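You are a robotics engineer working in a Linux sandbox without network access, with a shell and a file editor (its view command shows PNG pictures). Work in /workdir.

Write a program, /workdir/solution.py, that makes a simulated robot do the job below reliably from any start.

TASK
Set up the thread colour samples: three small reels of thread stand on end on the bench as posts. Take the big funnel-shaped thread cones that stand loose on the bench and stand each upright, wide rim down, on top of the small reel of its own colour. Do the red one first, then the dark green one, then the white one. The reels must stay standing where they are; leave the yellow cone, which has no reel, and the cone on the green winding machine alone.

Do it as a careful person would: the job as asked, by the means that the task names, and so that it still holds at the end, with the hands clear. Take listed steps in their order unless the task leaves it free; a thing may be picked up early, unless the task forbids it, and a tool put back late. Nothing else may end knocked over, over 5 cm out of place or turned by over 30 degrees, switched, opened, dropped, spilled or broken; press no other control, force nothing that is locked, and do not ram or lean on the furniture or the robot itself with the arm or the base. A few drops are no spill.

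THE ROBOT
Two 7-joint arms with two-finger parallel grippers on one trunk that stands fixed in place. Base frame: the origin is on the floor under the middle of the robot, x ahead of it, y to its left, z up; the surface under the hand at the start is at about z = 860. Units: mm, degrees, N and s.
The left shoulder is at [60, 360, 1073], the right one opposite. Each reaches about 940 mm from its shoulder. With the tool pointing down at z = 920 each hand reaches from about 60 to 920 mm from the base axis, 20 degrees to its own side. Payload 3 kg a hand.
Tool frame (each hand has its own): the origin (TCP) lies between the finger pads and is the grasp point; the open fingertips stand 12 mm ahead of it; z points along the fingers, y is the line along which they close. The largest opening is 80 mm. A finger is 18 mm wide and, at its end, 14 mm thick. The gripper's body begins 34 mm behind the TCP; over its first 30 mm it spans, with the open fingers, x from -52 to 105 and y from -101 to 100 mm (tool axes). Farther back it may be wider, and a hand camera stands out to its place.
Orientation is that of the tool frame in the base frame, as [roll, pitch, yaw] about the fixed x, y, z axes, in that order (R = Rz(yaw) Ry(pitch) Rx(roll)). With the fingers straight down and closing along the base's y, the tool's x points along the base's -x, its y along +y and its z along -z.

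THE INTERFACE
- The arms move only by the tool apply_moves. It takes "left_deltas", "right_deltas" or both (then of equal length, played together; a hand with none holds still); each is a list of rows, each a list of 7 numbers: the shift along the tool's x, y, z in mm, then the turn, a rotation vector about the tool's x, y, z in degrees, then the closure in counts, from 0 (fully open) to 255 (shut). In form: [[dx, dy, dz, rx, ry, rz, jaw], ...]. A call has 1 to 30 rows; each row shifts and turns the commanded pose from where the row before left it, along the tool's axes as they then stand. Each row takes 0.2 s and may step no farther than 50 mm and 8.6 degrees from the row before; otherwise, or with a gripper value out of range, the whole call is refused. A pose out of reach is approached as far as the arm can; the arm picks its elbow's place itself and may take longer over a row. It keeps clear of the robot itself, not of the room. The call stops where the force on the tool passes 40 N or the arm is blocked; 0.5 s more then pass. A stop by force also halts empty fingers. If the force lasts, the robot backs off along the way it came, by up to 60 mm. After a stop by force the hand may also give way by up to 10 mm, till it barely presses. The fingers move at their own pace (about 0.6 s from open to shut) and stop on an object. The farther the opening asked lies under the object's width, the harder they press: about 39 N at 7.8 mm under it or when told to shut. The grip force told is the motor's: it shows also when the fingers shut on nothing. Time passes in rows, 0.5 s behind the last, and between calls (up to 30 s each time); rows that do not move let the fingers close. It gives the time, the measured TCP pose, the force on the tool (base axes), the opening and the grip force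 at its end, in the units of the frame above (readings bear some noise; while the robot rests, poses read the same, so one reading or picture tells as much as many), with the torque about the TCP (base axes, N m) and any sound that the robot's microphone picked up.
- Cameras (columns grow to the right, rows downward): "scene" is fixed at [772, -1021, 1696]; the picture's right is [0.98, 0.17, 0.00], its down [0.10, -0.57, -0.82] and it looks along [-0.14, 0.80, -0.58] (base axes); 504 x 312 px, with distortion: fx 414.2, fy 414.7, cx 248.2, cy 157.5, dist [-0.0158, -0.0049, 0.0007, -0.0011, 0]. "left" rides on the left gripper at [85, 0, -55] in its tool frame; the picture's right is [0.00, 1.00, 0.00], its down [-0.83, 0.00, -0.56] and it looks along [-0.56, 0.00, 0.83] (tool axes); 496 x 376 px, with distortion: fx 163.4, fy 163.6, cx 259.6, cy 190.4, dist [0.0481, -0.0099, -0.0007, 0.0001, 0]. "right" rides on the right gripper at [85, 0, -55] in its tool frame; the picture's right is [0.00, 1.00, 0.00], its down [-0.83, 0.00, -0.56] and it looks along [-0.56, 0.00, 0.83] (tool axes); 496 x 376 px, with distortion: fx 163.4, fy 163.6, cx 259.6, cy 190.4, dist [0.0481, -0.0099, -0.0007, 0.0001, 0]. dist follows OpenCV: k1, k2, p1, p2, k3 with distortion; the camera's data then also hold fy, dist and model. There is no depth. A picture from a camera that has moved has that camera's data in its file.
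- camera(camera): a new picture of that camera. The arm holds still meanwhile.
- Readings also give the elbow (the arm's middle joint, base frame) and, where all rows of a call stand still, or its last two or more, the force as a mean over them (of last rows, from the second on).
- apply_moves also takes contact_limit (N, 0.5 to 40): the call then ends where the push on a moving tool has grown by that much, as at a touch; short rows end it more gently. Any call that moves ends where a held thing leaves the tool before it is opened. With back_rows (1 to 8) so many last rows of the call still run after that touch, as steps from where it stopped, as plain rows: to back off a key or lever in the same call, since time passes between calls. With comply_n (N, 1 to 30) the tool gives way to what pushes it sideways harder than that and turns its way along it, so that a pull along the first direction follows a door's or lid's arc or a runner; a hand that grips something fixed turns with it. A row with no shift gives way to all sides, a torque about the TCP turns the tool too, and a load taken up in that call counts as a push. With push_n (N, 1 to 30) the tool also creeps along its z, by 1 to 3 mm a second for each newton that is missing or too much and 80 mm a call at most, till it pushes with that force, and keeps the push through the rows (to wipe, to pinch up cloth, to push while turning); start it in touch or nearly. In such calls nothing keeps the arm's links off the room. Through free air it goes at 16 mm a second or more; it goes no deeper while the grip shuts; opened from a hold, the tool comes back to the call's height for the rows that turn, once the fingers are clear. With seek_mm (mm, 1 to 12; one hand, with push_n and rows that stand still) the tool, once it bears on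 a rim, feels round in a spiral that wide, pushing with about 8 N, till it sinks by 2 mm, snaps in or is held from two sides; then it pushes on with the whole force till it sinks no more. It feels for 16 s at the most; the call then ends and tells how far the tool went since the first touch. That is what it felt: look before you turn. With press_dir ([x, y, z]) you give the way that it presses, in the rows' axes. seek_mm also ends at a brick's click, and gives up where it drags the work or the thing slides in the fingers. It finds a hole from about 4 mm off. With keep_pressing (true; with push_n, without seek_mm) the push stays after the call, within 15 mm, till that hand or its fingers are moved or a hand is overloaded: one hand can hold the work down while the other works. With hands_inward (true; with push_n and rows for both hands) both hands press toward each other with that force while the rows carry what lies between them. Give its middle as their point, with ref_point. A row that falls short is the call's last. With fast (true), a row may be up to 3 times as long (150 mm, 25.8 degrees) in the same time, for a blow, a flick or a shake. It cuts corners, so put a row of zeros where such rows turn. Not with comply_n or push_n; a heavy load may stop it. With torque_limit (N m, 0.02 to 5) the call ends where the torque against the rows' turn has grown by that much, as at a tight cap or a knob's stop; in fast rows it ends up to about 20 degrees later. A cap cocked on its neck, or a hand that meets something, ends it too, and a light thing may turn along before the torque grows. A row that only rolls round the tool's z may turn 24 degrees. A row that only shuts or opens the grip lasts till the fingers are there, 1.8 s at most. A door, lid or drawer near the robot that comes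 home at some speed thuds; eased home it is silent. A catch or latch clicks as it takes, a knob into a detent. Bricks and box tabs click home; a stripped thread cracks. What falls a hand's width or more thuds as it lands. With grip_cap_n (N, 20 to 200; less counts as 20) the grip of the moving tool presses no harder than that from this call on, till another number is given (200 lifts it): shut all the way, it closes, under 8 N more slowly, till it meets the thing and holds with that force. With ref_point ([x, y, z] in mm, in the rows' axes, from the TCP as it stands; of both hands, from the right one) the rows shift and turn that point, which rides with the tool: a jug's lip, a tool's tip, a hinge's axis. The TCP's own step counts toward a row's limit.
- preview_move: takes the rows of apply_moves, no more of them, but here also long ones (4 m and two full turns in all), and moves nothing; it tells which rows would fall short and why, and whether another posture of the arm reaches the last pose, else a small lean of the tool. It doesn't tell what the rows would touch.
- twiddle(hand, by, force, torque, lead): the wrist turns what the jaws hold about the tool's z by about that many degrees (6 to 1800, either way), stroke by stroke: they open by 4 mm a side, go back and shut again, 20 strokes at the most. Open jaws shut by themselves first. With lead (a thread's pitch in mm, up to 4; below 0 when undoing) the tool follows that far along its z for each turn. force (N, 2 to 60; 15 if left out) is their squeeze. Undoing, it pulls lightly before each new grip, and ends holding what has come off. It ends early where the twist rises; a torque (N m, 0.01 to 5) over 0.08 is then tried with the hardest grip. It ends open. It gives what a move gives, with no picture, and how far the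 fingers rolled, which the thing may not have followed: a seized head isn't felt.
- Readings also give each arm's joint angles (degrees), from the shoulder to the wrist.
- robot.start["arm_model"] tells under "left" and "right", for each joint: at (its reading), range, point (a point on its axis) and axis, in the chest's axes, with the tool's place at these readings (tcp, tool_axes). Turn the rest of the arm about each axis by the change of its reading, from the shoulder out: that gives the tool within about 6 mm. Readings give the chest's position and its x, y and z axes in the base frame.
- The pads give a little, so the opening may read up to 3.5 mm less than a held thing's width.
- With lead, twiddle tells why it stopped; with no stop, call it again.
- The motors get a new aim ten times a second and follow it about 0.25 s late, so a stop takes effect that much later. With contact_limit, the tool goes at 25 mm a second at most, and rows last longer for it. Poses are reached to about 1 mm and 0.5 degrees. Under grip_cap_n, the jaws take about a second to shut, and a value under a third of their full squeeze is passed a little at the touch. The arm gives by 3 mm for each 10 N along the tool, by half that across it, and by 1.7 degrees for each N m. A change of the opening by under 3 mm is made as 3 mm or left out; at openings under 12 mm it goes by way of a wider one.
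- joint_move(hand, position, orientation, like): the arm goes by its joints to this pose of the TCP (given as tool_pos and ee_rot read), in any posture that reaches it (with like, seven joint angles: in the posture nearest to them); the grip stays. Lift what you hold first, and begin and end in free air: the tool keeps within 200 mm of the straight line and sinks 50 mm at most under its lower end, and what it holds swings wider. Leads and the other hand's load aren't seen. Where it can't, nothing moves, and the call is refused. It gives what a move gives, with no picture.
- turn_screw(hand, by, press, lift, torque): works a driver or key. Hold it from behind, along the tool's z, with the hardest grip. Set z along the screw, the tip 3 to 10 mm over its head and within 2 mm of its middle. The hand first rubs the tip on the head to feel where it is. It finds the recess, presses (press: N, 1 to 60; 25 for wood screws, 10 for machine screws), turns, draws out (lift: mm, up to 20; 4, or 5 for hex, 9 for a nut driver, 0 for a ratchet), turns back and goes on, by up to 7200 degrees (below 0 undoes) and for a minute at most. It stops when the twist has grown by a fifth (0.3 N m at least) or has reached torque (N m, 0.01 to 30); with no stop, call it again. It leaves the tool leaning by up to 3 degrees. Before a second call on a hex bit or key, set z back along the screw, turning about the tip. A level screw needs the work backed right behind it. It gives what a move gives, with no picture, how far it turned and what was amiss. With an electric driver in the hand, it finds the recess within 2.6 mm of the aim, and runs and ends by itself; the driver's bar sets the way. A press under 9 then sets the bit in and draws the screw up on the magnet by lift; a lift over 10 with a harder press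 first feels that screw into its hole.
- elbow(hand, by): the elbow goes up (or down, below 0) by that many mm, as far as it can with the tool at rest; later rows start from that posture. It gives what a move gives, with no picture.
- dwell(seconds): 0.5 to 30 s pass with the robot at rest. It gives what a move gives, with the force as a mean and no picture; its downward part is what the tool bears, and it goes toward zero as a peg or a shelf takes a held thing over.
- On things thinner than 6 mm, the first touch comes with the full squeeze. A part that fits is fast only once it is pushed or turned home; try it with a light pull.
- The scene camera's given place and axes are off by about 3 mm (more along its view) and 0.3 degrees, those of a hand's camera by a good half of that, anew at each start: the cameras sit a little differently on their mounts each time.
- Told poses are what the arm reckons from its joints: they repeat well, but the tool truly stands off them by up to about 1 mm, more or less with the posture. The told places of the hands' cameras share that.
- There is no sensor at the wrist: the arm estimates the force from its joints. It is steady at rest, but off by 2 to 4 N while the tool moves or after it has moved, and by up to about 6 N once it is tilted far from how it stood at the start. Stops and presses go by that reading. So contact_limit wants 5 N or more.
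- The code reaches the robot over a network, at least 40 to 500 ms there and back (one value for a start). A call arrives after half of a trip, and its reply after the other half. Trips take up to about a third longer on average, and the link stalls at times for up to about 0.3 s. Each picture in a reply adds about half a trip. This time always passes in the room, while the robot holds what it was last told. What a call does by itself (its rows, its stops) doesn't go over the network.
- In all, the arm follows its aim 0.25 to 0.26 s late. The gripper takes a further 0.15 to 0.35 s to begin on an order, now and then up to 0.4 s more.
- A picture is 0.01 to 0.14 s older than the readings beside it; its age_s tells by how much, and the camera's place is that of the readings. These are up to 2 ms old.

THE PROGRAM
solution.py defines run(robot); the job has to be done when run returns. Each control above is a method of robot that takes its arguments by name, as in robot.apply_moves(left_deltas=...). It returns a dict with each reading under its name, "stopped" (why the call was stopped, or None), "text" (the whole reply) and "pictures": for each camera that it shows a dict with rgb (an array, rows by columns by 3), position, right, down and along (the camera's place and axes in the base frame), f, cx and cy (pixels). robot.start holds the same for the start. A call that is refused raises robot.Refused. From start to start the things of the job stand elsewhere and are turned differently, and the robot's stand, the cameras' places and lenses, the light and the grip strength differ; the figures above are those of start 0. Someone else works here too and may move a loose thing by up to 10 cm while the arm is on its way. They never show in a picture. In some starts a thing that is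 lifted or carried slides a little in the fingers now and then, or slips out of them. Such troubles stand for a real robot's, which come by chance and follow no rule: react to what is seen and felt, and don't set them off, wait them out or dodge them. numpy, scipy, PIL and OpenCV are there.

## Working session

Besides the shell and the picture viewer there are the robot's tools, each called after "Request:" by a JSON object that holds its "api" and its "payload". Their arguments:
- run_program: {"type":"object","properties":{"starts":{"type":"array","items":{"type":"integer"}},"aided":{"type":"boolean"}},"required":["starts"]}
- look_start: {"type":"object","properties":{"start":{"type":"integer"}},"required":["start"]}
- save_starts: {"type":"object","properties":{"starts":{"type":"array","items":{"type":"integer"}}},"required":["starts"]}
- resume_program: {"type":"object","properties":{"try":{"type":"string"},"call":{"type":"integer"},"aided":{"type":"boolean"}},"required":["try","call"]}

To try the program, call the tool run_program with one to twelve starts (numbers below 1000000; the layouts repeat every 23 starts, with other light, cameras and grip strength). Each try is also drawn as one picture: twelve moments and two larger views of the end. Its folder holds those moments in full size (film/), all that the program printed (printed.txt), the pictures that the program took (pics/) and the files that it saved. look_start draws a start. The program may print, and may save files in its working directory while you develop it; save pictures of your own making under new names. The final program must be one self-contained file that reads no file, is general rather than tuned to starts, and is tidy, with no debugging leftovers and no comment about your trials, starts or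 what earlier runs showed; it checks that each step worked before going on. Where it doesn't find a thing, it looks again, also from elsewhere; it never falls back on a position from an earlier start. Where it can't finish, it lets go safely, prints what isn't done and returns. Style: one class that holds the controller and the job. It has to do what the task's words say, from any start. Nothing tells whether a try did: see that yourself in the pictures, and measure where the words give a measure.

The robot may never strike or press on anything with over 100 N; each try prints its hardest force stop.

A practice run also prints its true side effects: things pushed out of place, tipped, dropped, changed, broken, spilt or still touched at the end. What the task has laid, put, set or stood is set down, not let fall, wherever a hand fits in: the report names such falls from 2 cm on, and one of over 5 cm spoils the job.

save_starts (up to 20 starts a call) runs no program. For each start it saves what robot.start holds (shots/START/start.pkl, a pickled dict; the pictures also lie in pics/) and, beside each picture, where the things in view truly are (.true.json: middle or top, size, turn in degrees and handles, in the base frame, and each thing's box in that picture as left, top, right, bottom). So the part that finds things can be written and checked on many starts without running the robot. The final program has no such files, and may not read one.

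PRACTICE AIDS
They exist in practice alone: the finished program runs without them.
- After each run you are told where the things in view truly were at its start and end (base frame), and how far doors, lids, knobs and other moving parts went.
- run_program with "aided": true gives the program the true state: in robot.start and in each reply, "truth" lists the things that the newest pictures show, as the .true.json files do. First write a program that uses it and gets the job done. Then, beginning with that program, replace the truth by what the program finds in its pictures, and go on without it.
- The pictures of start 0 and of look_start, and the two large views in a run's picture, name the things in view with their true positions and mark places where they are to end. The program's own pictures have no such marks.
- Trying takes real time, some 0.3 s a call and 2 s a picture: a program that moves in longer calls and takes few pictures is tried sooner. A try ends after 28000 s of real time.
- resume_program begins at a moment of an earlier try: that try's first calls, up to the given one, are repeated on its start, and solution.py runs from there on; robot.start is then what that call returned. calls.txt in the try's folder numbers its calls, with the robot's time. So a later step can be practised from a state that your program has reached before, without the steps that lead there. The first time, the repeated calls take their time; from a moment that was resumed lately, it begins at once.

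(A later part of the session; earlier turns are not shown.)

```bash
cd /workdir; cut -c1-260 runs/006_start5/trace.txt; cat /tmp/mc1.txt | cut -c1-330
```

```text
     1.6 l rows  3 [599.5, 164.9, 1170.3] [-180.0, 10.1, 164.9] q[11, -4, 9, 111, 0, 63, 5] w79.9 F[1.0, 0.2, -0.3] 
     3.5 r rows  6 [601.0, -164.4, 1169.6] [-179.8, 10.0, -165.1] q[10, -4, 10, 111, 0, 63, 5] w79.9 F[1.2, 1.5, 1.2] 
LOOK0 l/r/s 1.2s cr(0,2,0) 1.00/3.0 cg(0,2,0) 0.99/3.0 cy(1,2,0) 0.98/3.0 cw(-0,2,0) 0.98/3.0 rr(-0,2,0) 0.99/2.0 rg(1,2,0) 0.94/2.3 rw(1,3,0) 0.94/2.1 
>>> PLAN 4s red up left [20. 88.  0.  0.] head -56 cpu 0.1
     7.5 r rows  7 [559.3, -400.2, 1199.9] [179.9, 15.1, -134.5] q[4, -17, -11, 121, 10, 67, -56] w79.9 F[0.5, 1.6, 0.0] 
    10.2 l rows  8 [619.7, -51.5, 1005.4] [-179.8, 19.8, 123.6] q[19, 22, 18, 106, 2, 34, -23] w79.9 F[-0.5, -0.6, 0.4] 
LOOK1 l 0.1s cr(1,1,0) 1.00/1.0 cg(0,2,0) 0.99/0.9 cy~0.99/0.5 cw~0.94/0.1 rg(0,-0,0) 0.97/1.0 rw(-1,1,0) 0.99/1.0 
    11.2 l rows  1 [621.0, -51.9, 993.3] [-179.8, 19.9, 123.7] q[19, 23, 18, 106, 1, 33, -23] w79.9 F[1.1, 0.8, 0.5] 
    13.7 l rows 10 [621.4, -52.4, 947.4] [179.7, 20.0, 123.9] q[20, 27, 17, 108, -1, 27, -22] w79.9 F[0.5, -0.4, 0.7] 
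LOOK2 l 0.1s cr(2,-1,0) 0.98/1.0 cy~0.98/0.1 rg(-1,-0,0) 0.89/1.0 rw(-3,0,0) 0.94/0.6 
    15.8 l rows  1 [621.3, -52.3, 947.7] [179.6, 20.0, 123.8] q[20, 27, 16, 108, -1, 27, -22] w43.6 F[0.4, -0.5, 0.7] 
    17.7 l rows  3 [622.1, -52.3, 971.7] [179.5, 20.0, 123.9] q[20, 25, 17, 107, 0, 30, -22] w38.7 F[0.6, 0.6, -1.4] 
    19.9 l rows 15 [622.1, -52.8, 966.6] [179.4, 20.1, 123.8] q[20, 25, 17, 107, 0, 29, -22] w38.7 F[0.8, 0.7, 1.2] stopped in row 8 (left hand): the force on the tool changed by as much as w
    21.2 l rows 12 [621.8, -53.1, 966.5] [179.2, 20.0, 123.8] q[20, 25, 17, 107, -1, 29, -21] w38.7 F[0.7, 0.6, 1.3] stopped in row 4 (left hand): the force on the tool changed by as much as w
    22.9 l rows  1 [622.0, -52.7, 966.6] [179.4, 20.2, 123.9] q[20, 25, 17, 108, 0, 29, -22] w79.9 F[0.3, 0.1, -0.4] 
    24.5 l rows  5 [621.8, -52.8, 1024.6] [179.4, 20.2, 123.9] q[19, 21, 18, 105, 1, 36, -22] w79.9 F[0.7, 0.1, 0.0] 
LOOK3 l 0.1s cr(2,-1,0) 1.00/1.0 cg(1,1,0) 1.00/1.0 cy(1,-1,0) 0.97/0.8 cw~0.96/0.1 rg(-0,-1,0) 0.99/0.9 rw(-3,0,0) 0.99/1.0 
>>> The red cone: the cone slid too far in the fingers.
    26.5 l rows  6 [622.3, -52.5, 1090.1] [179.4, 20.2, 123.9] q[18, 17, 18, 100, 2, 44, -22] w79.9 F[0.2, 0.3, 0.3] 
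LOOK4 l/r/s 0.3s cr(1,-0,0) 0.99/3.0 cg(0,2,0) 0.98/3.0 cy(-0,-1,0) 0.98/3.0 cw(0,-1,0) 0.93/2.0 rr(-1,2,0) 0.99/0.6 rg(-0,-1,0) 0.94/1.8 rw(-2,-0,0) 0.98/1.9 
>>> PLAN 26s red up left [20. 88.  0.  0.] head -56 cpu 0.1
    28.9 l rows  4 [619.5, -50.7, 1005.5] [-179.9, 20.1, 123.6] q[19, 22, 18, 106, 2, 34, -23] w79.9 F[-0.4, 0.0, 1.7] 
LOOK5 l 0.1s cr(1,-1,0) 1.00/1.0 cg(0,1,0) 0.99/0.9 cy(0,-2,0) 0.99/0.5 cw~0.92/0.1 rg(-0,-1,0) 0.98/1.0 rw(-3,-0,0) 0.98/1.0 
    29.9 l rows  1 [619.7, -50.7, 993.6] [-179.9, 20.0, 123.6] q[19, 23, 18, 107, 1, 33, -23] w79.9 F[0.3, -0.6, 0.5] 
    32.5 l rows 10 [621.1, -49.8, 947.0] [-179.9, 20.0, 124.1] q[20, 27, 17, 108, 0, 28, -22] w79.9 F[-0.1, -0.3, 1.5] 
LOOK6 l 0.1s cr(2,-1,0) 0.98/1.0 cy~0.97/0.1 rg(-1,-1,0) 0.82/1.0 rw(-4,0,0) 0.95/0.6 
    34.5 l rows  1 [621.0, -49.8, 947.3] [180.0, 20.0, 124.1] q[20, 27, 17, 108, 0, 27, -22] w43.4 F[-0.5, 0.1, 1.6] 
    35.7 l rows  3 [620.7, -49.8, 972.9] [-179.9, 20.0, 124.1] q[19, 24, 18, 108, 0, 30, -22] w43.4 F[-0.1, -0.2, -0.7] 
    40.5 l rows 19 [848.2, 146.7, 1032.9] [179.5, 20.0, 124.7] q[4, 47, 14, 60, 3, 59, -44] w43.4 F[0.8, 0.3, 0.3] 
LOOK7 l/s 0.3s cr(1,-1,-1)t1/0 HELD 0.98/1.0 cg(1,1,0) 0.99/2.0 cy(-0,-1,0) 0.98/1.0 cw~0.91/0.1 rr(0,1,0) 0.98/0.6 rg(1,-1,0) 0.98/1.0 rw~0.75/1.5 
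    42.1 l rows  3 [849.8, 145.0, 1018.6] [-179.7, 20.8, 125.0] q[4, 48, 14, 60, 4, 57, -44] w43.4 F[-0.6, -1.3, -0.4] 
    45.0 l rows 16 [849.5, 145.2, 1007.4] [-179.8, 20.7, 125.0] q[4, 48, 14, 61, 4, 56, -45] w43.4 F[0.3, 0.0, 1.2] stopped in row 11 (left hand): the force on the tool changed by as much as 
    46.4 l rows  9 [849.5, 145.2, 1007.3] [-179.8, 20.8, 124.9] q[4, 48, 14, 61, 4, 56, -45] w43.4 F[0.7, 0.2, 1.6] stopped in row 4 (left hand): the force on the tool changed by as much as w
LOOK8 l 0.2s cr(1,-1,-1)t0/1 HELD 0.98/1.0 cg(1,1,0) 1.00/1.0 rr~0.97/0.3 rg(1,-0,0) 0.97/1.0 rw~0.71/1.0 
    48.1 l rows  1 [849.5, 145.1, 1007.3] [-179.8, 20.8, 124.9] q[4, 48, 14, 61, 4, 56, -45] w79.9 F[0.4, 0.2, 1.0] 
    49.7 l rows  5 [849.1, 145.5, 1064.4] [-179.8, 20.8, 124.9] q[4, 47, 14, 55, 4, 63, -43] w79.9 F[0.3, -0.4, -0.7] 
LOOK9 l 0.2s cr(1,0,0) 1.00/1.0 cg(1,1,0) 1.00/1.0 cw~0.94/0.3 rg(2,-0,0) 0.98/1.0 rw~0.71/1.0 
>>> PLAN 50s green up right [20. 88.  0.  0.] head 17 cpu 0.1
    53.6 l rows 13 [561.3, 399.9, 1200.8] [-179.9, 15.3, 135.0] q[-15, -16, 6, 120, 15, 68, -59] w79.9 F[-0.3, -0.4, 0.1] 
    56.7 r rows 11 [675.7, -175.9, 1006.0] [-179.8, 19.9, -163.5] q[14, 12, 3, 119, -2, 28, 1] w79.9 F[1.5, 2.4, 1.3] 
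LOOK10 r 0.1s cr(0,2,0) 0.98/0.8 cg(1,1,0) 1.00/1.0 cy(-0,-1,0) 0.94/0.9 cw~0.98/0.4 rr(-0,1,0) 0.99/1.0 rg(1,1,0) 0.96/1.0 rw(-3,0,0) 0.96/1.0 
    57.7 r rows  1 [676.5, -175.7, 992.7] [179.8, 20.1, -163.2] q[14, 14, 3, 120, -1, 26, 0] w79.9 F[1.0, 0.0, 2.0] 
    60.0 r rows  9 [676.7, -175.8, 947.8] [179.8, 20.0, -163.6] q[14, 18, 3, 121, -2, 21, 1] w79.9 F[0.9, 0.5, 2.3] 
LOOK11 r 0.2s cr~0.81/0.2 cg(1,2,0) 0.91/1.0 cy~0.71/0.8 rr(-0,2,0) 0.94/0.5 rg(1,1,0) 0.97/1.0 rw~0.99/0.3 
    62.3 r rows  1 [676.8, -175.9, 948.2] [179.7, 20.1, -163.6] q[14, 18, 3, 121, -2, 21, 1] w43.2 F[1.0, 0.0, 2.1] 
    63.4 r rows  3 [676.5, -175.9, 973.3] [179.8, 20.0, -163.6] q[14, 15, 3, 120, -1, 24, 1] w43.2 F[1.7, 1.0, -0.6] 
    67.1 r rows 13 [730.7, 3.4, 1032.5] [-179.7, 20.2, -163.6] q[27, 31, 3, 87, -9, 43, 18] w43.2 F[2.0, 0.8, -0.5] 
LOOK12 r/s 0.2s cr(-0,2,0) 0.98/1.4 cg(1,0,-2)t1/1 HELD 0.89/1.6 cy(-1,-1,0) 0.98/1.0 cw(1,0,0) 0.95/1.5 rr(-0,2,0) 1.00/0.9 rg(1,2,0) 0.96/1.0 rw(-3,1,0) 0.97/1.4 
    68.5 r rows  2 [729.7, 3.5, 1020.8] [179.8, 19.2, -163.7] q[26, 32, 3, 87, -8, 43, 18] w43.2 F[0.4, 1.0, 0.3] 
    71.6 r rows 16 [729.7, 3.8, 1008.2] [179.8, 19.4, -163.7] q[26, 32, 3, 88, -9, 41, 18] w43.2 F[0.9, 1.1, 2.0] stopped in row 12 (right hand): the force on the tool changed by as much as
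    73.1 r rows  8 [729.6, 3.9, 1008.2] [179.8, 19.4, -163.7] q[26, 32, 3, 88, -9, 41, 18] w43.2 F[0.6, 1.2, 2.6] stopped in row 4 (right hand): the force on the tool changed by as much as 
LOOK13 r 0.1s cr~0.95/0.4 cg(1,1,-1)t0/1 HELD 0.89/1.0 cw~0.98/0.5 rr(-0,2,0) 0.98/1.0 rg~0.95/0.2 rw(-2,2,0) 0.99/1.0 
    74.5 r rows  1 [729.6, 3.8, 1008.1] [179.5, 19.1, -163.9] q[26, 32, 3, 88, -8, 42, 18] w79.9 F[0.6, 1.0, 2.0] 
    76.0 r rows  5 [729.8, 3.7, 1066.0] [179.5, 19.1, -163.9] q[26, 29, 4, 84, -8, 48, 17] w79.9 F[1.5, 0.7, 1.1] 
LOOK14 r 0.1s cr(-0,2,0) 1.00/1.0 cg(0,2,0) 1.00/1.0 cy~0.99/0.3 cw(0,1,0) 0.96/0.7 rr(-0,2,0) 0.99/0.8 rw(-1,2,0) 0.99/1.0 
>>> PLAN 76s white up right [27. 88.  0.  0.] head 31 cpu 0.1
    79.2 r rows 10 [625.0, 72.7, 1006.5] [-179.9, 27.2, -148.4] q[30, 22, 7, 108, -13, 23, 16] w79.9 F[2.6, 0.2, 1.8] 
LOOK15 r 0.1s cr(-0,2,0) 0.99/1.0 cg(0,2,0) 1.00/1.0 cy(-0,1,0) 0.83/0.6 cw(-0,1,0) 0.86/1.0 rr(0,2,0) 0.99/1.0 rg(1,2,0) 0.92/0.9 
    80.4 r rows  1 [624.4, 71.8, 992.1] [-179.9, 26.9, -148.4] q[31, 23, 7, 109, -13, 22, 16] w79.9 F[0.9, 0.7, 2.6] 
    82.8 r rows  9 [624.7, 71.7, 948.2] [-179.9, 26.9, -148.4] q[32, 27, 5, 110, -15, 17, 18] w79.9 F[1.7, 2.2, 2.4] 
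LOOK16 r 0.1s cr(0,2,0) 0.95/0.8 cg~0.99/0.5 cy~0.83/0.1 cw(-1,1,0) 0.87/1.0 rg(1,2,0) 0.85/1.0 rw~0.96/0.3 
    84.9 r rows  1 [624.8, 71.8, 948.1] [179.9, 26.9, -148.9] q[32, 27, 5, 110, -15, 17, 18] w45.2 F[1.5, 1.2, 2.8] 
    86.1 r rows  3 [624.7, 71.3, 973.0] [179.9, 26.9, -148.9] q[31, 25, 6, 109, -14, 20, 17] w45.2 F[2.4, 1.9, 1.0] 
    87.9 r rows 33 [596.8, 50.7, 1044.0] [179.8, 26.8, -148.9] q[29, 13, 8, 115, -10, 26, 14] w0.0 F[2.1, 1.8, 1.7] stopped in row 5 (right hand): the held thing left the tool; the commanded 
>>> The white cone: the cone slipped out of the fingers.
    89.3 r rows  1 [596.5, 51.0, 1043.9] [179.8, 26.7, -148.9] q[29, 13, 8, 115, -10, 26, 14] w79.9 F[2.1, 1.9, 1.6] 
    90.6 r rows  4 [596.5, 50.8, 1090.3] [179.8, 26.7, -148.9] q[29, 10, 9, 112, -8, 32, 12] w79.9 F[1.1, 1.8, 1.7] 
LOOK17 l/r/s 0.7s cr(-0,2,0) 0.98/2.6 cg(0,2,0) 0.98/2.8 cy(-1,2,0) 0.96/1.6 cw(-1,1,0)t98/97 0.32/2.8 rr(0,2,0) 0.97/1.2 rg(1,2,0) 0.92/1.0 rw(-1,2,0) 0.88/1.6 
>>> PLAN 91s white LYING right [62. 88.  3.  0.] head 149 cpu 0.2
    97.2 r rows 22 [570.8, 199.4, 999.8] [-179.8, -35.8, -31.5] q[45, 43, 16, 70, -49, 74, -75] w79.9 F[0.4, 0.2, 1.2] 
LOOK18 r 0.1s cw(-1,1,0)t98/97 0.91/1.0 rr(-2,1,0) 0.90/0.7 rg(-1,2,0) 0.87/0.5 
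    98.9 r rows  5 [570.3, 198.4, 927.2] [179.8, -35.9, -31.3] q[45, 48, 14, 73, -51, 68, -70] w79.9 F[-0.1, 1.1, 1.2] 
   101.3 r rows  9 [570.8, 198.3, 894.9] [-179.6, -36.0, -31.8] q[46, 50, 14, 73, -52, 66, -68] w79.9 F[0.4, -0.3, 3.1] stopped in row 9 (right hand): the force on the tool changed by as much as 
   103.7 r rows  9 [570.9, 199.5, 999.1] [-179.7, -35.9, -31.6] q[45, 43, 15, 70, -49, 74, -75] w79.9 F[0.4, -0.5, 0.9] 
LOOK19 l/r/s 0.4s cr(-1,2,0) 0.97/1.6 cg(-1,2,0) 0.97/1.8 cy(-1,2,0) 0.97/1.0 cw(-1,0,0)t98/97 0.91/2.8 rr(-3,1,0) 0.89/1.0 rg(-1,1,0) 0.93/0.6 rw~0.67/0.9 
>>> PLAN 104s white LYING right [52. 88.  3.  0.] head 149 cpu 0.2
   106.9 r rows  7 [568.7, 198.1, 1000.5] [179.7, -45.7, -31.0] q[50, 43, 12, 72, -56, 76, -70] w79.9 F[-0.2, 0.5, 1.4] 
LOOK20 r 0.1s cr~0.98/0.2 cg~1.00/0.4 cy~0.99/0.4 cw(-2,0,0)t98/97 0.91/1.0 rr(-3,0,0) 0.93/0.7 rg(-2,1,0) 0.91/0.6 rw(-2,2,0) 0.92/0.7 
   108.7 r rows  5 [569.4, 198.5, 927.2] [179.7, -45.7, -31.0] q[50, 48, 10, 73, -58, 71, -66] w79.9 F[-0.8, 0.2, 1.0] 
   111.4 r rows 10 [570.1, 198.5, 891.1] [-179.1, -45.8, -32.5] q[50, 52, 10, 72, -59, 69, -62] w79.9 F[0.5, -0.6, 2.9] stopped in row 10 (right hand): the force on the tool changed by as much as
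   114.0 r rows 10 [569.5, 199.3, 1000.9] [-179.4, -45.8, -32.2] q[50, 43, 11, 71, -56, 76, -70] w79.9 F[-0.4, -0.7, 0.4] 
LOOK21 l/r/s 0.2s cr(-1,1,0) 0.97/1.8 cg(-2,1,0) 0.97/2.2 cy(-2,1,0) 0.97/1.4 cw(-2,0,0)t98/97 0.90/2.3 rr(-3,0,0) 0.93/1.0 rg(-2,1,0) 0.92/0.8 rw(-2,1,0) 0.79/1.6 
>>> PLAN 114s white LYING right [55. 88.  0.  0.] head 149 cpu 0.2
   116.9 r rows  6 [571.0, 197.0, 999.6] [179.9, -43.2, -31.4] q[49, 43, 12, 71, -54, 75, -72] w79.9 F[-0.6, 0.7, 0.6] 
LOOK22 r 0.1s cr~0.99/0.1 cg~1.00/0.3 cy~0.95/0.2 cw(-2,0,0)t98/97 0.92/1.0 rr(-3,0,0) 0.93/0.7 rg(-2,1,0) 0.93/0.6 rw~0.94/0.3 
   118.7 r rows  5 [570.0, 197.2, 925.4] [179.9, -42.7, -31.3] q[49, 48, 11, 73, -56, 70, -67] w79.9 F[0.1, 0.3, 1.5] 
   121.6 r rows 10 [572.2, 196.1, 886.4] [-179.3, -42.7, -32.1] q[49, 51, 10, 73, -57, 67, -64] w79.9 F[0.3, -0.9, 3.0] stopped in row 10 (right hand): the force on the tool changed by as much as
   124.2 r rows 10 [572.1, 197.3, 998.9] [-180.0, -42.6, -31.2] q[49, 43, 12, 71, -53, 74, -72] w79.9 F[-0.6, 0.9, 1.1] 
LOOK23 l/r/s 0.4s cr(-1,1,0) 0.97/1.6 cg(-2,1,0) 0.97/2.0 cy(-2,0,0) 0.97/1.1 cw(-2,0,0)t98/97 0.91/2.5 rr(-3,0,0) 0.92/1.0 rg(-2,1,0) 0.88/0.7 rw~0.74/1.1 
>>> PLAN 124s white LYING right [72. 88.  3.  0.] head 149 cpu 0.2
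   127.5 r rows  7 [570.2, 197.8, 999.4] [179.8, -25.8, -31.2] q[42, 43, 17, 70, -40, 72, -80] w79.9 F[0.7, -0.8, 0.6] 
LOOK24 r 0.1s cw(-2,-0,0)t98/97 0.86/1.0 rg~0.91/0.2 
   129.3 r rows  5 [569.2, 197.4, 927.9] [-179.6, -25.9, -31.6] q[42, 46, 16, 74, -42, 65, -76] w79.9 F[1.5, 0.6, 2.0] 
   131.9 r rows 10 [570.4, 197.2, 882.9] [-180.0, -25.8, -31.6] q[42, 50, 15, 73, -43, 62, -74] w79.7 F[0.5, -2.1, 3.5] 
LOOK25 r 0.1s cw(-3,0,0)t98/97 0.89/1.0 
   134.1 r rows  1 [569.8, 197.5, 882.4] [179.7, -25.7, -31.5] q[42, 50, 15, 73, -43, 62, -74] w43.7 F[-0.5, 0.8, 1.3] 
   135.3 r rows  3 [570.1, 198.2, 907.3] [179.6, -25.5, -31.5] q[42, 49, 16, 73, -42, 64, -76] w43.7 F[0.4, 0.2, -0.2] 
LOOK26 r/s 0.2s cr(-1,1,0) 0.97/0.5 cg(-2,1,0) 0.95/0.8 cy(-2,1,0) 0.98/1.0 cw(-2,1,-1)t97/97 HELD 0.82/2.0 rg~0.84/0.2 rw~0.55/0.5 
   144.5 r rows 36 [862.1, -46.7, 1036.3] [178.1, 71.9, -108.0] q[0, 55, 24, 62, 64, 48, -103] w43.4 F[2.0, 3.3, 0.8] 
LOOK27 r/s 0.3s cr(-1,1,0) 0.96/0.5 cg(-1,2,0) 0.95/0.9 cy(-2,1,0) 0.76/1.6 cw(0,1,7)t4/6 HELD 0.73/1.4 rr~-0.07/0.5 rg~0.84/0.1 rw~0.79/0.5 
   146.4 r rows  4 [859.6, -47.9, 1016.0] [-179.2, 67.7, -105.9] q[1, 54, 23, 63, 61, 46, -102] w43.4 F[2.0, 3.9, 1.4] 
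   148.1 r rows 16 [859.6, -47.3, 1012.6] [-179.3, 67.7, -105.9] q[1, 55, 23, 63, 61, 46, -102] w43.4 F[1.7, 3.0, 2.7] stopped in row 6 (right hand): the force on the tool changed by as much as 
   149.6 r rows 14 [859.3, -47.1, 1012.4] [-179.4, 67.7, -106.0] q[1, 55, 23, 63, 61, 46, -103] w43.4 F[1.4, 3.4, 3.5] stopped in row 5 (right hand): the force on the tool changed by as much as 
LOOK28 r 0.1s cg~0.98/0.4 cy~0.00/0.1 cw(-1,2,7)t0/1 HELD(kept) 0.26/0.3 rw~0.78/0.2 
   151.2 r rows  1 [859.3, -47.1, 1012.4] [-179.4, 67.7, -106.1] q[1, 55, 23, 63, 61, 46, -103] w79.9 F[1.5, 3.2, 2.8] 
   152.8 r rows  5 [859.4, -47.8, 1070.1] [-179.5, 67.6, -106.1] q[1, 51, 22, 62, 59, 48, -97] w79.9 F[3.6, 4.0, 1.3] 
LOOK29 r 0.1s cr(-2,2,0) 0.97/0.5 cg~0.98/0.1 cw~0.90/0.2 
   156.5 r rows 13 [600.5, -166.0, 1169.8] [179.8, 10.3, -165.0] q[25, -4, -5, 112, -1, 62, 6] w79.9 F[1.3, 0.0, 0.7] 
   158.7 l rows  7 [599.5, 165.3, 1170.6] [179.9, 10.0, 165.1] q[-8, -5, 28, 111, 1, 63, 4] w79.9 F[0.7, 0.8, 0.5] 
LOOK30 l/r/s 0.2s cr(-2,1,0) 0.99/2.0 cg(-1,2,0) 0.98/2.8 cy(-1,1,0) 0.98/3.0 cw(-2,2,0) 0.98/2.7 rr~1.00/0.2 rg~0.91/0.4 rw(-2,1,0) 0.91/0.6 
>>> All three cones stand on their reels.
>>> cpu 13.1 clock 158.7
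s0 [675.  10.] h -67 sw 15 gap 110 0 OK clock 43 cpu 2 jm1 free 9('bench', 15) wL:r72/88/0 [] []
s1 [ 864. -180.] h 112 sw 15 gap 1 1 OK clock 69 cpu 6 jm1 free 1('load', ('reel', 'white'), 18) gL:r85/88/180(3s) w:r20 [] []
s2 [ 690. -231.] h -144 sw 8 gap 144 2 OK clock 42 cpu 2 jm0 free 7('bench', 16) wL:r55 [] []
s3 [610. -14.] h 34 sw 0 gap 94 3 OK clock 40 cpu 2 jm0 free 12('bench', 13) wL:r85/64/0 [] []
s4 [786.   4.] h -141 sw 25 gap 43 4 OK clock 76 cpu 4 jm0 free 9('bench', 16) wL:l62/88/0 w:r20 ['The white cone: the hand was stopped on its way up.'] ['BUMP']
s5 [ 883. -130.] h 157 sw 25 gap 30 5 FAIL clock 16 cpu 2 jm0 free 133('bench', 1)  ['Not done: the white cone.', 'The white cone: no clear grasp takes the white cone where it belongs.'] []
s6 [ 575. -140.] h -117 sw 15 gap 114 6 FAIL clock 20 cpu 13 jm0 free 99('arm', ('cone', 'green'), 19, 3) gL:l62/88/0 gL:l62/88/0 gL:l62/88/0 gL:l62/88/0 gL:l62/88/0 gL:l62/88/0 gL:l62/88/0 gL:l62/88/0 gL:l62/88/0 gL:l62/88/0 ['Not done: the green cone, the white cone.', 'The green cone: no clear path for the left hand.'] []
s7 [ 770. -147.] h 108 sw 15 gap 6 7 FAIL clock 16 cpu 2 jm0 free 133('bench', 1)  ['Not done: the white cone.', 'The white cone: no clear grasp takes the white cone where it belongs.'] []
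s8 [ 778. -173.] h -47 sw 8 gap 46 8 OK clock 49 cpu 5 jm0 free 13('bench', 15) wL:r90/42/180(3s) [] []
s9 [543. -21.] h -102 sw 25 gap 74 9 FAIL clock 223 cpu 11 jm0 free 7('bench', 35) gL:l52/88/0 gL:l52/88/0 gL:l52/88/0 gL:l52/88/0 gL:l52/88/0 gL:l52/88/0 gL:l52/88/0 gL:l52/88/0 gL:l52/88/0 gL:l52/88/0 ['Not done: the green cone, the white cone.', 'The green cone: the hand was stopped on its way up.', 'While putting the cone do
s10 [596.  32.] h -175 sw 25 gap 80 10 OK clock 223 cpu 13 jm1 free 9('bench', 162) wL:r62/88/0 wL:r62/88/0 wL:r62/88/0 wL:r62/88/0 wL:r62/88/0 wL:r62/88/0 wL:r62/88/0 wL:r62/88/0 w:r20 ['The white cone: the hand was stopped on its way up.', 'While putting the cone down: the right hand did not arrive: contact.'] ['BUMP', 'BUMP',
s11 [774.  79.] h 53 sw 0 gap 49 11 OK clock 96 cpu 7 jm1 free 12('bench', 13) rL:l85/64/0(3s) g:r20 w:r27 [] []
s12 [801.  45.] h 126 sw 8 gap 6 12 FAIL clock 15 cpu 2 jm0 free 133('bench', 1)  ['Not done: the green cone, the white cone.', 'The green cone: no clear grasp takes the green cone where it belongs.'] []
s13 [ 909. -117.] h -32 sw 25 gap 41 13 FAIL clock 16 cpu 2 jm0 free 133('bench', 1)  ['Not done: the white cone.', 'The white cone: no clear grasp takes the white cone where it belongs.'] []
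s14 [ 552. -245.] h -129 sw 25 gap 75 14 FAIL clock 227 cpu 10 jm0 free 9('bench', 205) rL:r62/88/0 rL:r62/88/0 rL:r62/88/0 rL:r62/88/0 rL:r62/88/0 rL:r62/88/0 rL:r62/88/0 rL:r62/88/0 rL:r62/88/0 rL:r62/88/0 ['Not done: the red cone, the green cone, the white cone.', 'The red cone: the hand was stopped on its way up.', 'While pu
s15 [ 753. -180.] h -154 sw 15 gap 70 15 OK clock 42 cpu 2 jm0 free 9('bench', 13) wL:r72/88/180 [] []
s16 [ 631. -136.] h -15 sw 15 gap 12 16 OK clock 71 cpu 6 jm1 free 9('bench', 16) gL:r90/42/180(3s) w:r20 [] []
s17 [634. -62.] h 77 sw 25 gap 159 17 FAIL clock 223 cpu 11 jm0 free 9('bench', 203) wL:r62/88/0 wL:r62/88/0 wL:r62/88/0 wL:r62/88/0 wL:r62/88/0 wL:r62/88/0 wL:r62/88/0 wL:r62/88/0 wL:r62/88/0 wL:r62/88/0 ['Not done: the white cone.', 'The white cone: the hand was stopped on its way up.', 'While putting the cone down: the right 
s18 [782.  53.] h 171 sw 8 gap 72 18 OK clock 47 cpu 2 jm1 free 9('bench', 18) wL:l62/88/0 [] []
s19 [786.  -0.] h 147 sw 8 gap 1 19 OK clock 93 cpu 10 jm0 free 1('arm', ('cone', 'white'), 27, 21) gL:r85/88/0(3s) gL:r85/64/0(3s) w:r20 ['The green cone: the hand was stopped on its way up.'] ['BUMP']
s20 [861.  30.] h 147 sw 8 gap 27 20 FAIL clock 16 cpu 2 jm0 free 133('bench', 1)  ['Not done: the white cone.', 'The white cone: no clear grasp takes the white cone where it belongs.'] []
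s21 [634.  86.] h -3 sw 25 gap 9 21 OK clock 154 cpu 12 jm1 free 9('load', ('cone', 'white'), 19) rL:l72/88/180(3s) rL:l72/88/180(3s) r:l20 g:r20 w:r12 ['The red cone: the hand was stopped on its way up.', 'While putting the cone down: the left hand did not arrive: contact.'] ['BUMP', 'BUMP', 'BUMP']
s22 [687.   3.] h 165 sw 8 gap 81 22 OK clock 42 cpu 2 jm0 free 9('bench', 16) wL:l62/88/0 [] []
s23 [716.   9.] h -165 sw 15 gap 65 0 OK clock 95 cpu 4 jm0 free 9('bench', 14) rL:r72/88/180 g:r20 w:r20 [] []
s24 [ 649. -172.] h -157 sw 8 gap 131 1 OK clock 71 cpu 4 jm0 free 9('bench', 16) gL:l62/88/0 w:r20 [] []
s25 [ 788. -180.] h 44 sw 0 gap 24 2 OK clock 62 cpu 6 jm0 free 3('bench', 13) gL:r85/64/0(3s) w:r27 [] []
s26 [661. 136.] h -67 sw 8 gap 4 3 FAIL clock 15 cpu 2 jm0 free 133('bench', 1)  ['Not done: the white cone.', 'The white cone: no clear grasp takes the white cone where it belongs.'] []
s27 [737. -91.] h -25 sw 15 gap 22 4 OK clock 99 cpu 7 jm0 free 18('bench', 16) rL:r90/42/180(3s) g:r33 w:r20 [] []
s28 [707. -55.] h 18 sw 25 gap 6 5 OK clock 79 cpu 6 jm0 free 8('arm', ('reel', 'green'), 17, 2) gL:r90/42/180(3s) w:r27 [] []
s29 [803. 150.] h 8 sw 0 gap 36 6 FAIL clock 16 cpu 2 jm0 free 133('bench', 1)  ['Not done: the white cone.', 'The white cone: no clear grasp takes the white cone where it belongs.'] []
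s30 [582. -10.] h -78 sw 0 gap 21 7 OK clock 91 cpu 4 jm0 free 7('bench', 15) rL:r52/88/0 g:r39 w:r20 [] []
s31 [914. -11.] h -8 sw 25 gap 59 8 FAIL clock 16 cpu 2 jm0 free 133('bench', 1)  ['Not done: the green cone, the white cone.', 'The green cone: no clear grasp takes the green cone where it belongs.'] []
s32 [764.  76.] h -113 sw 0 gap 9 9 FAIL clock 16 cpu 2 jm0 free 133('bench', 1)  ['Not done: the white cone.', 'The white cone: no clear grasp takes the white cone where it belongs.'] []
s33 [767. -72.] h -148 sw 8 gap 36 10 OK clock 71 cpu 6 jm0 free 4('bench', 17) wL:r115/92/0>viaL(3s) wL:r52/88/0 [] []
s34 [843. 116.] h 174 sw 0 gap 114 11 OK clock 93 cpu 4 jm1 free 9('bench', 13) rL:l85/88/180 g:r20 w:r27 [] []
s35 [631.  -3.] h -151 sw 8 gap 53 12 OK clock 98 cpu 4 jm0 free 8('load', ('cone', 'green'), 82) rL:l85/64/0 g:l20 w:r20 [] []
s36 [ 667. -147.] h -114 sw 0 gap 17 13 OK clock 67 cpu 3 jm0 free 7('bench', 16) gL:r52/88/0 w:r12 [] []
s37 [631.  98.] h 115 sw 15 gap 9 14 OK clock 97 cpu 4 jm0 free -13('load', ('reel', 'green'), 21) rL:r52/88/0 g:r20 w:l39 [] []
s38 [837. -72.] h -24 sw 8 gap 37 15 FAIL clock 15 cpu 2 jm0 free 133('bench', 1)  ['Not done: the red cone, the green cone, the white cone.', 'The red cone: no clear grasp takes the red cone where it belongs.'] []
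s39 [720.  89.] h -21 sw 15 gap 85 16 OK clock 117 cpu 11 jm2 free 7('bench', 60) wL:r90/42/180(3s) wL:l52/88/0>via(3s) w:r20 ['The white cone: no clear path for the right hand.'] ['short 9 q[ 44.  69. -29.  17.   4.  92.  95.]', 'short 10 q[ 49.  60. -30.  33.   3.  86.  94.]', 'short 16 q[ 43.  69. -29.  13.   4.  95.  94.]']
s40 [725. -94.] h -111 sw 15 gap 82 17 OK clock 72 cpu 3 jm1 free 9('bench', 15) gL:r62/88/0 w:r39 [] []
s41 [ 764. -200.] h 122 sw 25 gap 62 18 OK clock 102 cpu 7 jm1 free 7('bench', 14) gL:r85/64/180(3s) g:r39 w:l33 ['The green cone: the hand was stopped on its way up.'] ['BUMP']
s42 [877.  55.] h -160 sw 25 gap 23 19 FAIL clock 16 cpu 2 jm0 free 133('bench', 1)  ['Not done: the red cone, the green cone, the white cone.', 'The red cone: no clear grasp takes the red cone where it belongs.'] []
s43 [ 566. -227.] h -149 sw 15 gap 264 20 FAIL clock 20 cpu 11 jm0 free 99('arm', ('cone', 'green'), 5, 3) gL:l62/88/0 gL:l62/88/0 gL:l62/88/0 gL:l62/88/0 gL:l62/88/0 gL:l62/88/0 gL:l62/88/0 gL:l62/88/0 gL:l62/88/0 gL:l62/88/0 ['Not done: the green cone, the white cone.', 'The green cone: no clear path for the left hand.'] []
s44 [702.  32.] h 58 sw 0 gap 85 21 OK clock 73 cpu 5 jm1 free 7('bench', 14) wL:l52/88/0>via(3s) w:r20 [] []
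s45 [ 719. -122.] h -68 sw 15 gap 37 22 OK clock 38 cpu 4 jm0 free 4('bench', 14) wL:r52/88/0(2s) [] []
s46 [565. -94.] h -24 sw 25 gap 109 0 FAIL clock 223 cpu 9 jm0 free 9('bench', 14) gL:r62/88/0 gL:r62/88/0 gL:r62/88/0 gL:r62/88/0 gL:r62/88/0 gL:r62/88/0 gL:r62/88/0 gL:r62/88/0 gL:r62/88/0 gL:r62/88/0 ['Not done: the green cone, the white cone.', 'The green cone: the hand was stopped on its way up.', 'While putting the cone do
s47 [675. -92.] h -12 sw 15 gap 64 1 OK clock 86 cpu 4 jm0 free 9('bench', 13) rL:r72/88/0 g:r20 w:r20 [] []
s48 [959.  79.] h -82 sw 8 gap 1 2 FAIL clock 15 cpu 2 jm0 free 133('bench', 1)  ['Not done: the red cone, the green cone, the white cone.', 'The red cone: no clear grasp takes the red cone where it belongs.'] []
s49 [748. -30.] h -124 sw 8 gap 19 3 OK clock 93 cpu 6 jm1 free 9('bench', 13) rL:l100/88/180(3s) g:r20 w:r20 [] []
s50 [736. -24.] h 145 sw 25 gap 34 4 OK clock 44 cpu 4 jm0 free 13('bench', 14) wL:l90/42/180(2s) [] []
s51 [631. -14.] h 152 sw 25 gap 20 5 FAIL clock 16 cpu 2 jm0 free 133('bench', 1)  ['Not done: the green cone, the white cone.', 'The green cone: no clear grasp takes the green cone where it belongs.'] []
s52 [827. 130.] h 179 sw 15 gap 9 6 OK clock 45 cpu 4 jm0 free 7('bench', 17) wL:r52/88/0(2s) [] []
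s53 [827.  73.] h -1 sw 0 gap 67 7 FAIL clock 16 cpu 2 jm0 free 133('bench', 1)  ['Not done: the white cone.', 'The white cone: no clear grasp takes the white cone where it belongs.'] []
s54 [664. 116.] h -27 sw 0 gap 63 8 OK clock 92 cpu 4 jm1 free 12('bench', 13) rL:l85/64/0 g:r27 w:r27 [] []
s55 [835.  79.] h 177 sw 25 gap 4 9 FAIL clock 16 cpu 2 jm0 free 133('bench', 1)  ['Not done: the white cone.', 'The white cone: no clear grasp takes the white cone where it belongs.'] []
s56 [630.   7.] h -148 sw 15 gap 2 10 FAIL clock 16 cpu 2 jm0 free 133('bench', 1)  ['Not done: the green cone, the white cone.', 'The green cone: no clear grasp takes the green cone where it belongs.'] []
s57 [574.   8.] h -170 sw 15 gap 6 11 OK clock 95 cpu 4 jm1 free 6('load', ('reel', 'green'), 18) rL:l52/88/0 g:r20 w:r27 [] []
s58 [ 588. -112.] h -56 sw 8 gap 157 12 OK clock 65 cpu 3 jm0 free 7('bench', 14) gL:r52/88/0 w:r20 [] []
s59 [884. -92.] h 67 sw 15 gap 25 13 FAIL clock 16 cpu 2 jm0 free 133('bench', 1)  ['Not done: the white cone.', 'The white cone: no clear grasp takes the white cone where it belongs.'] []
```

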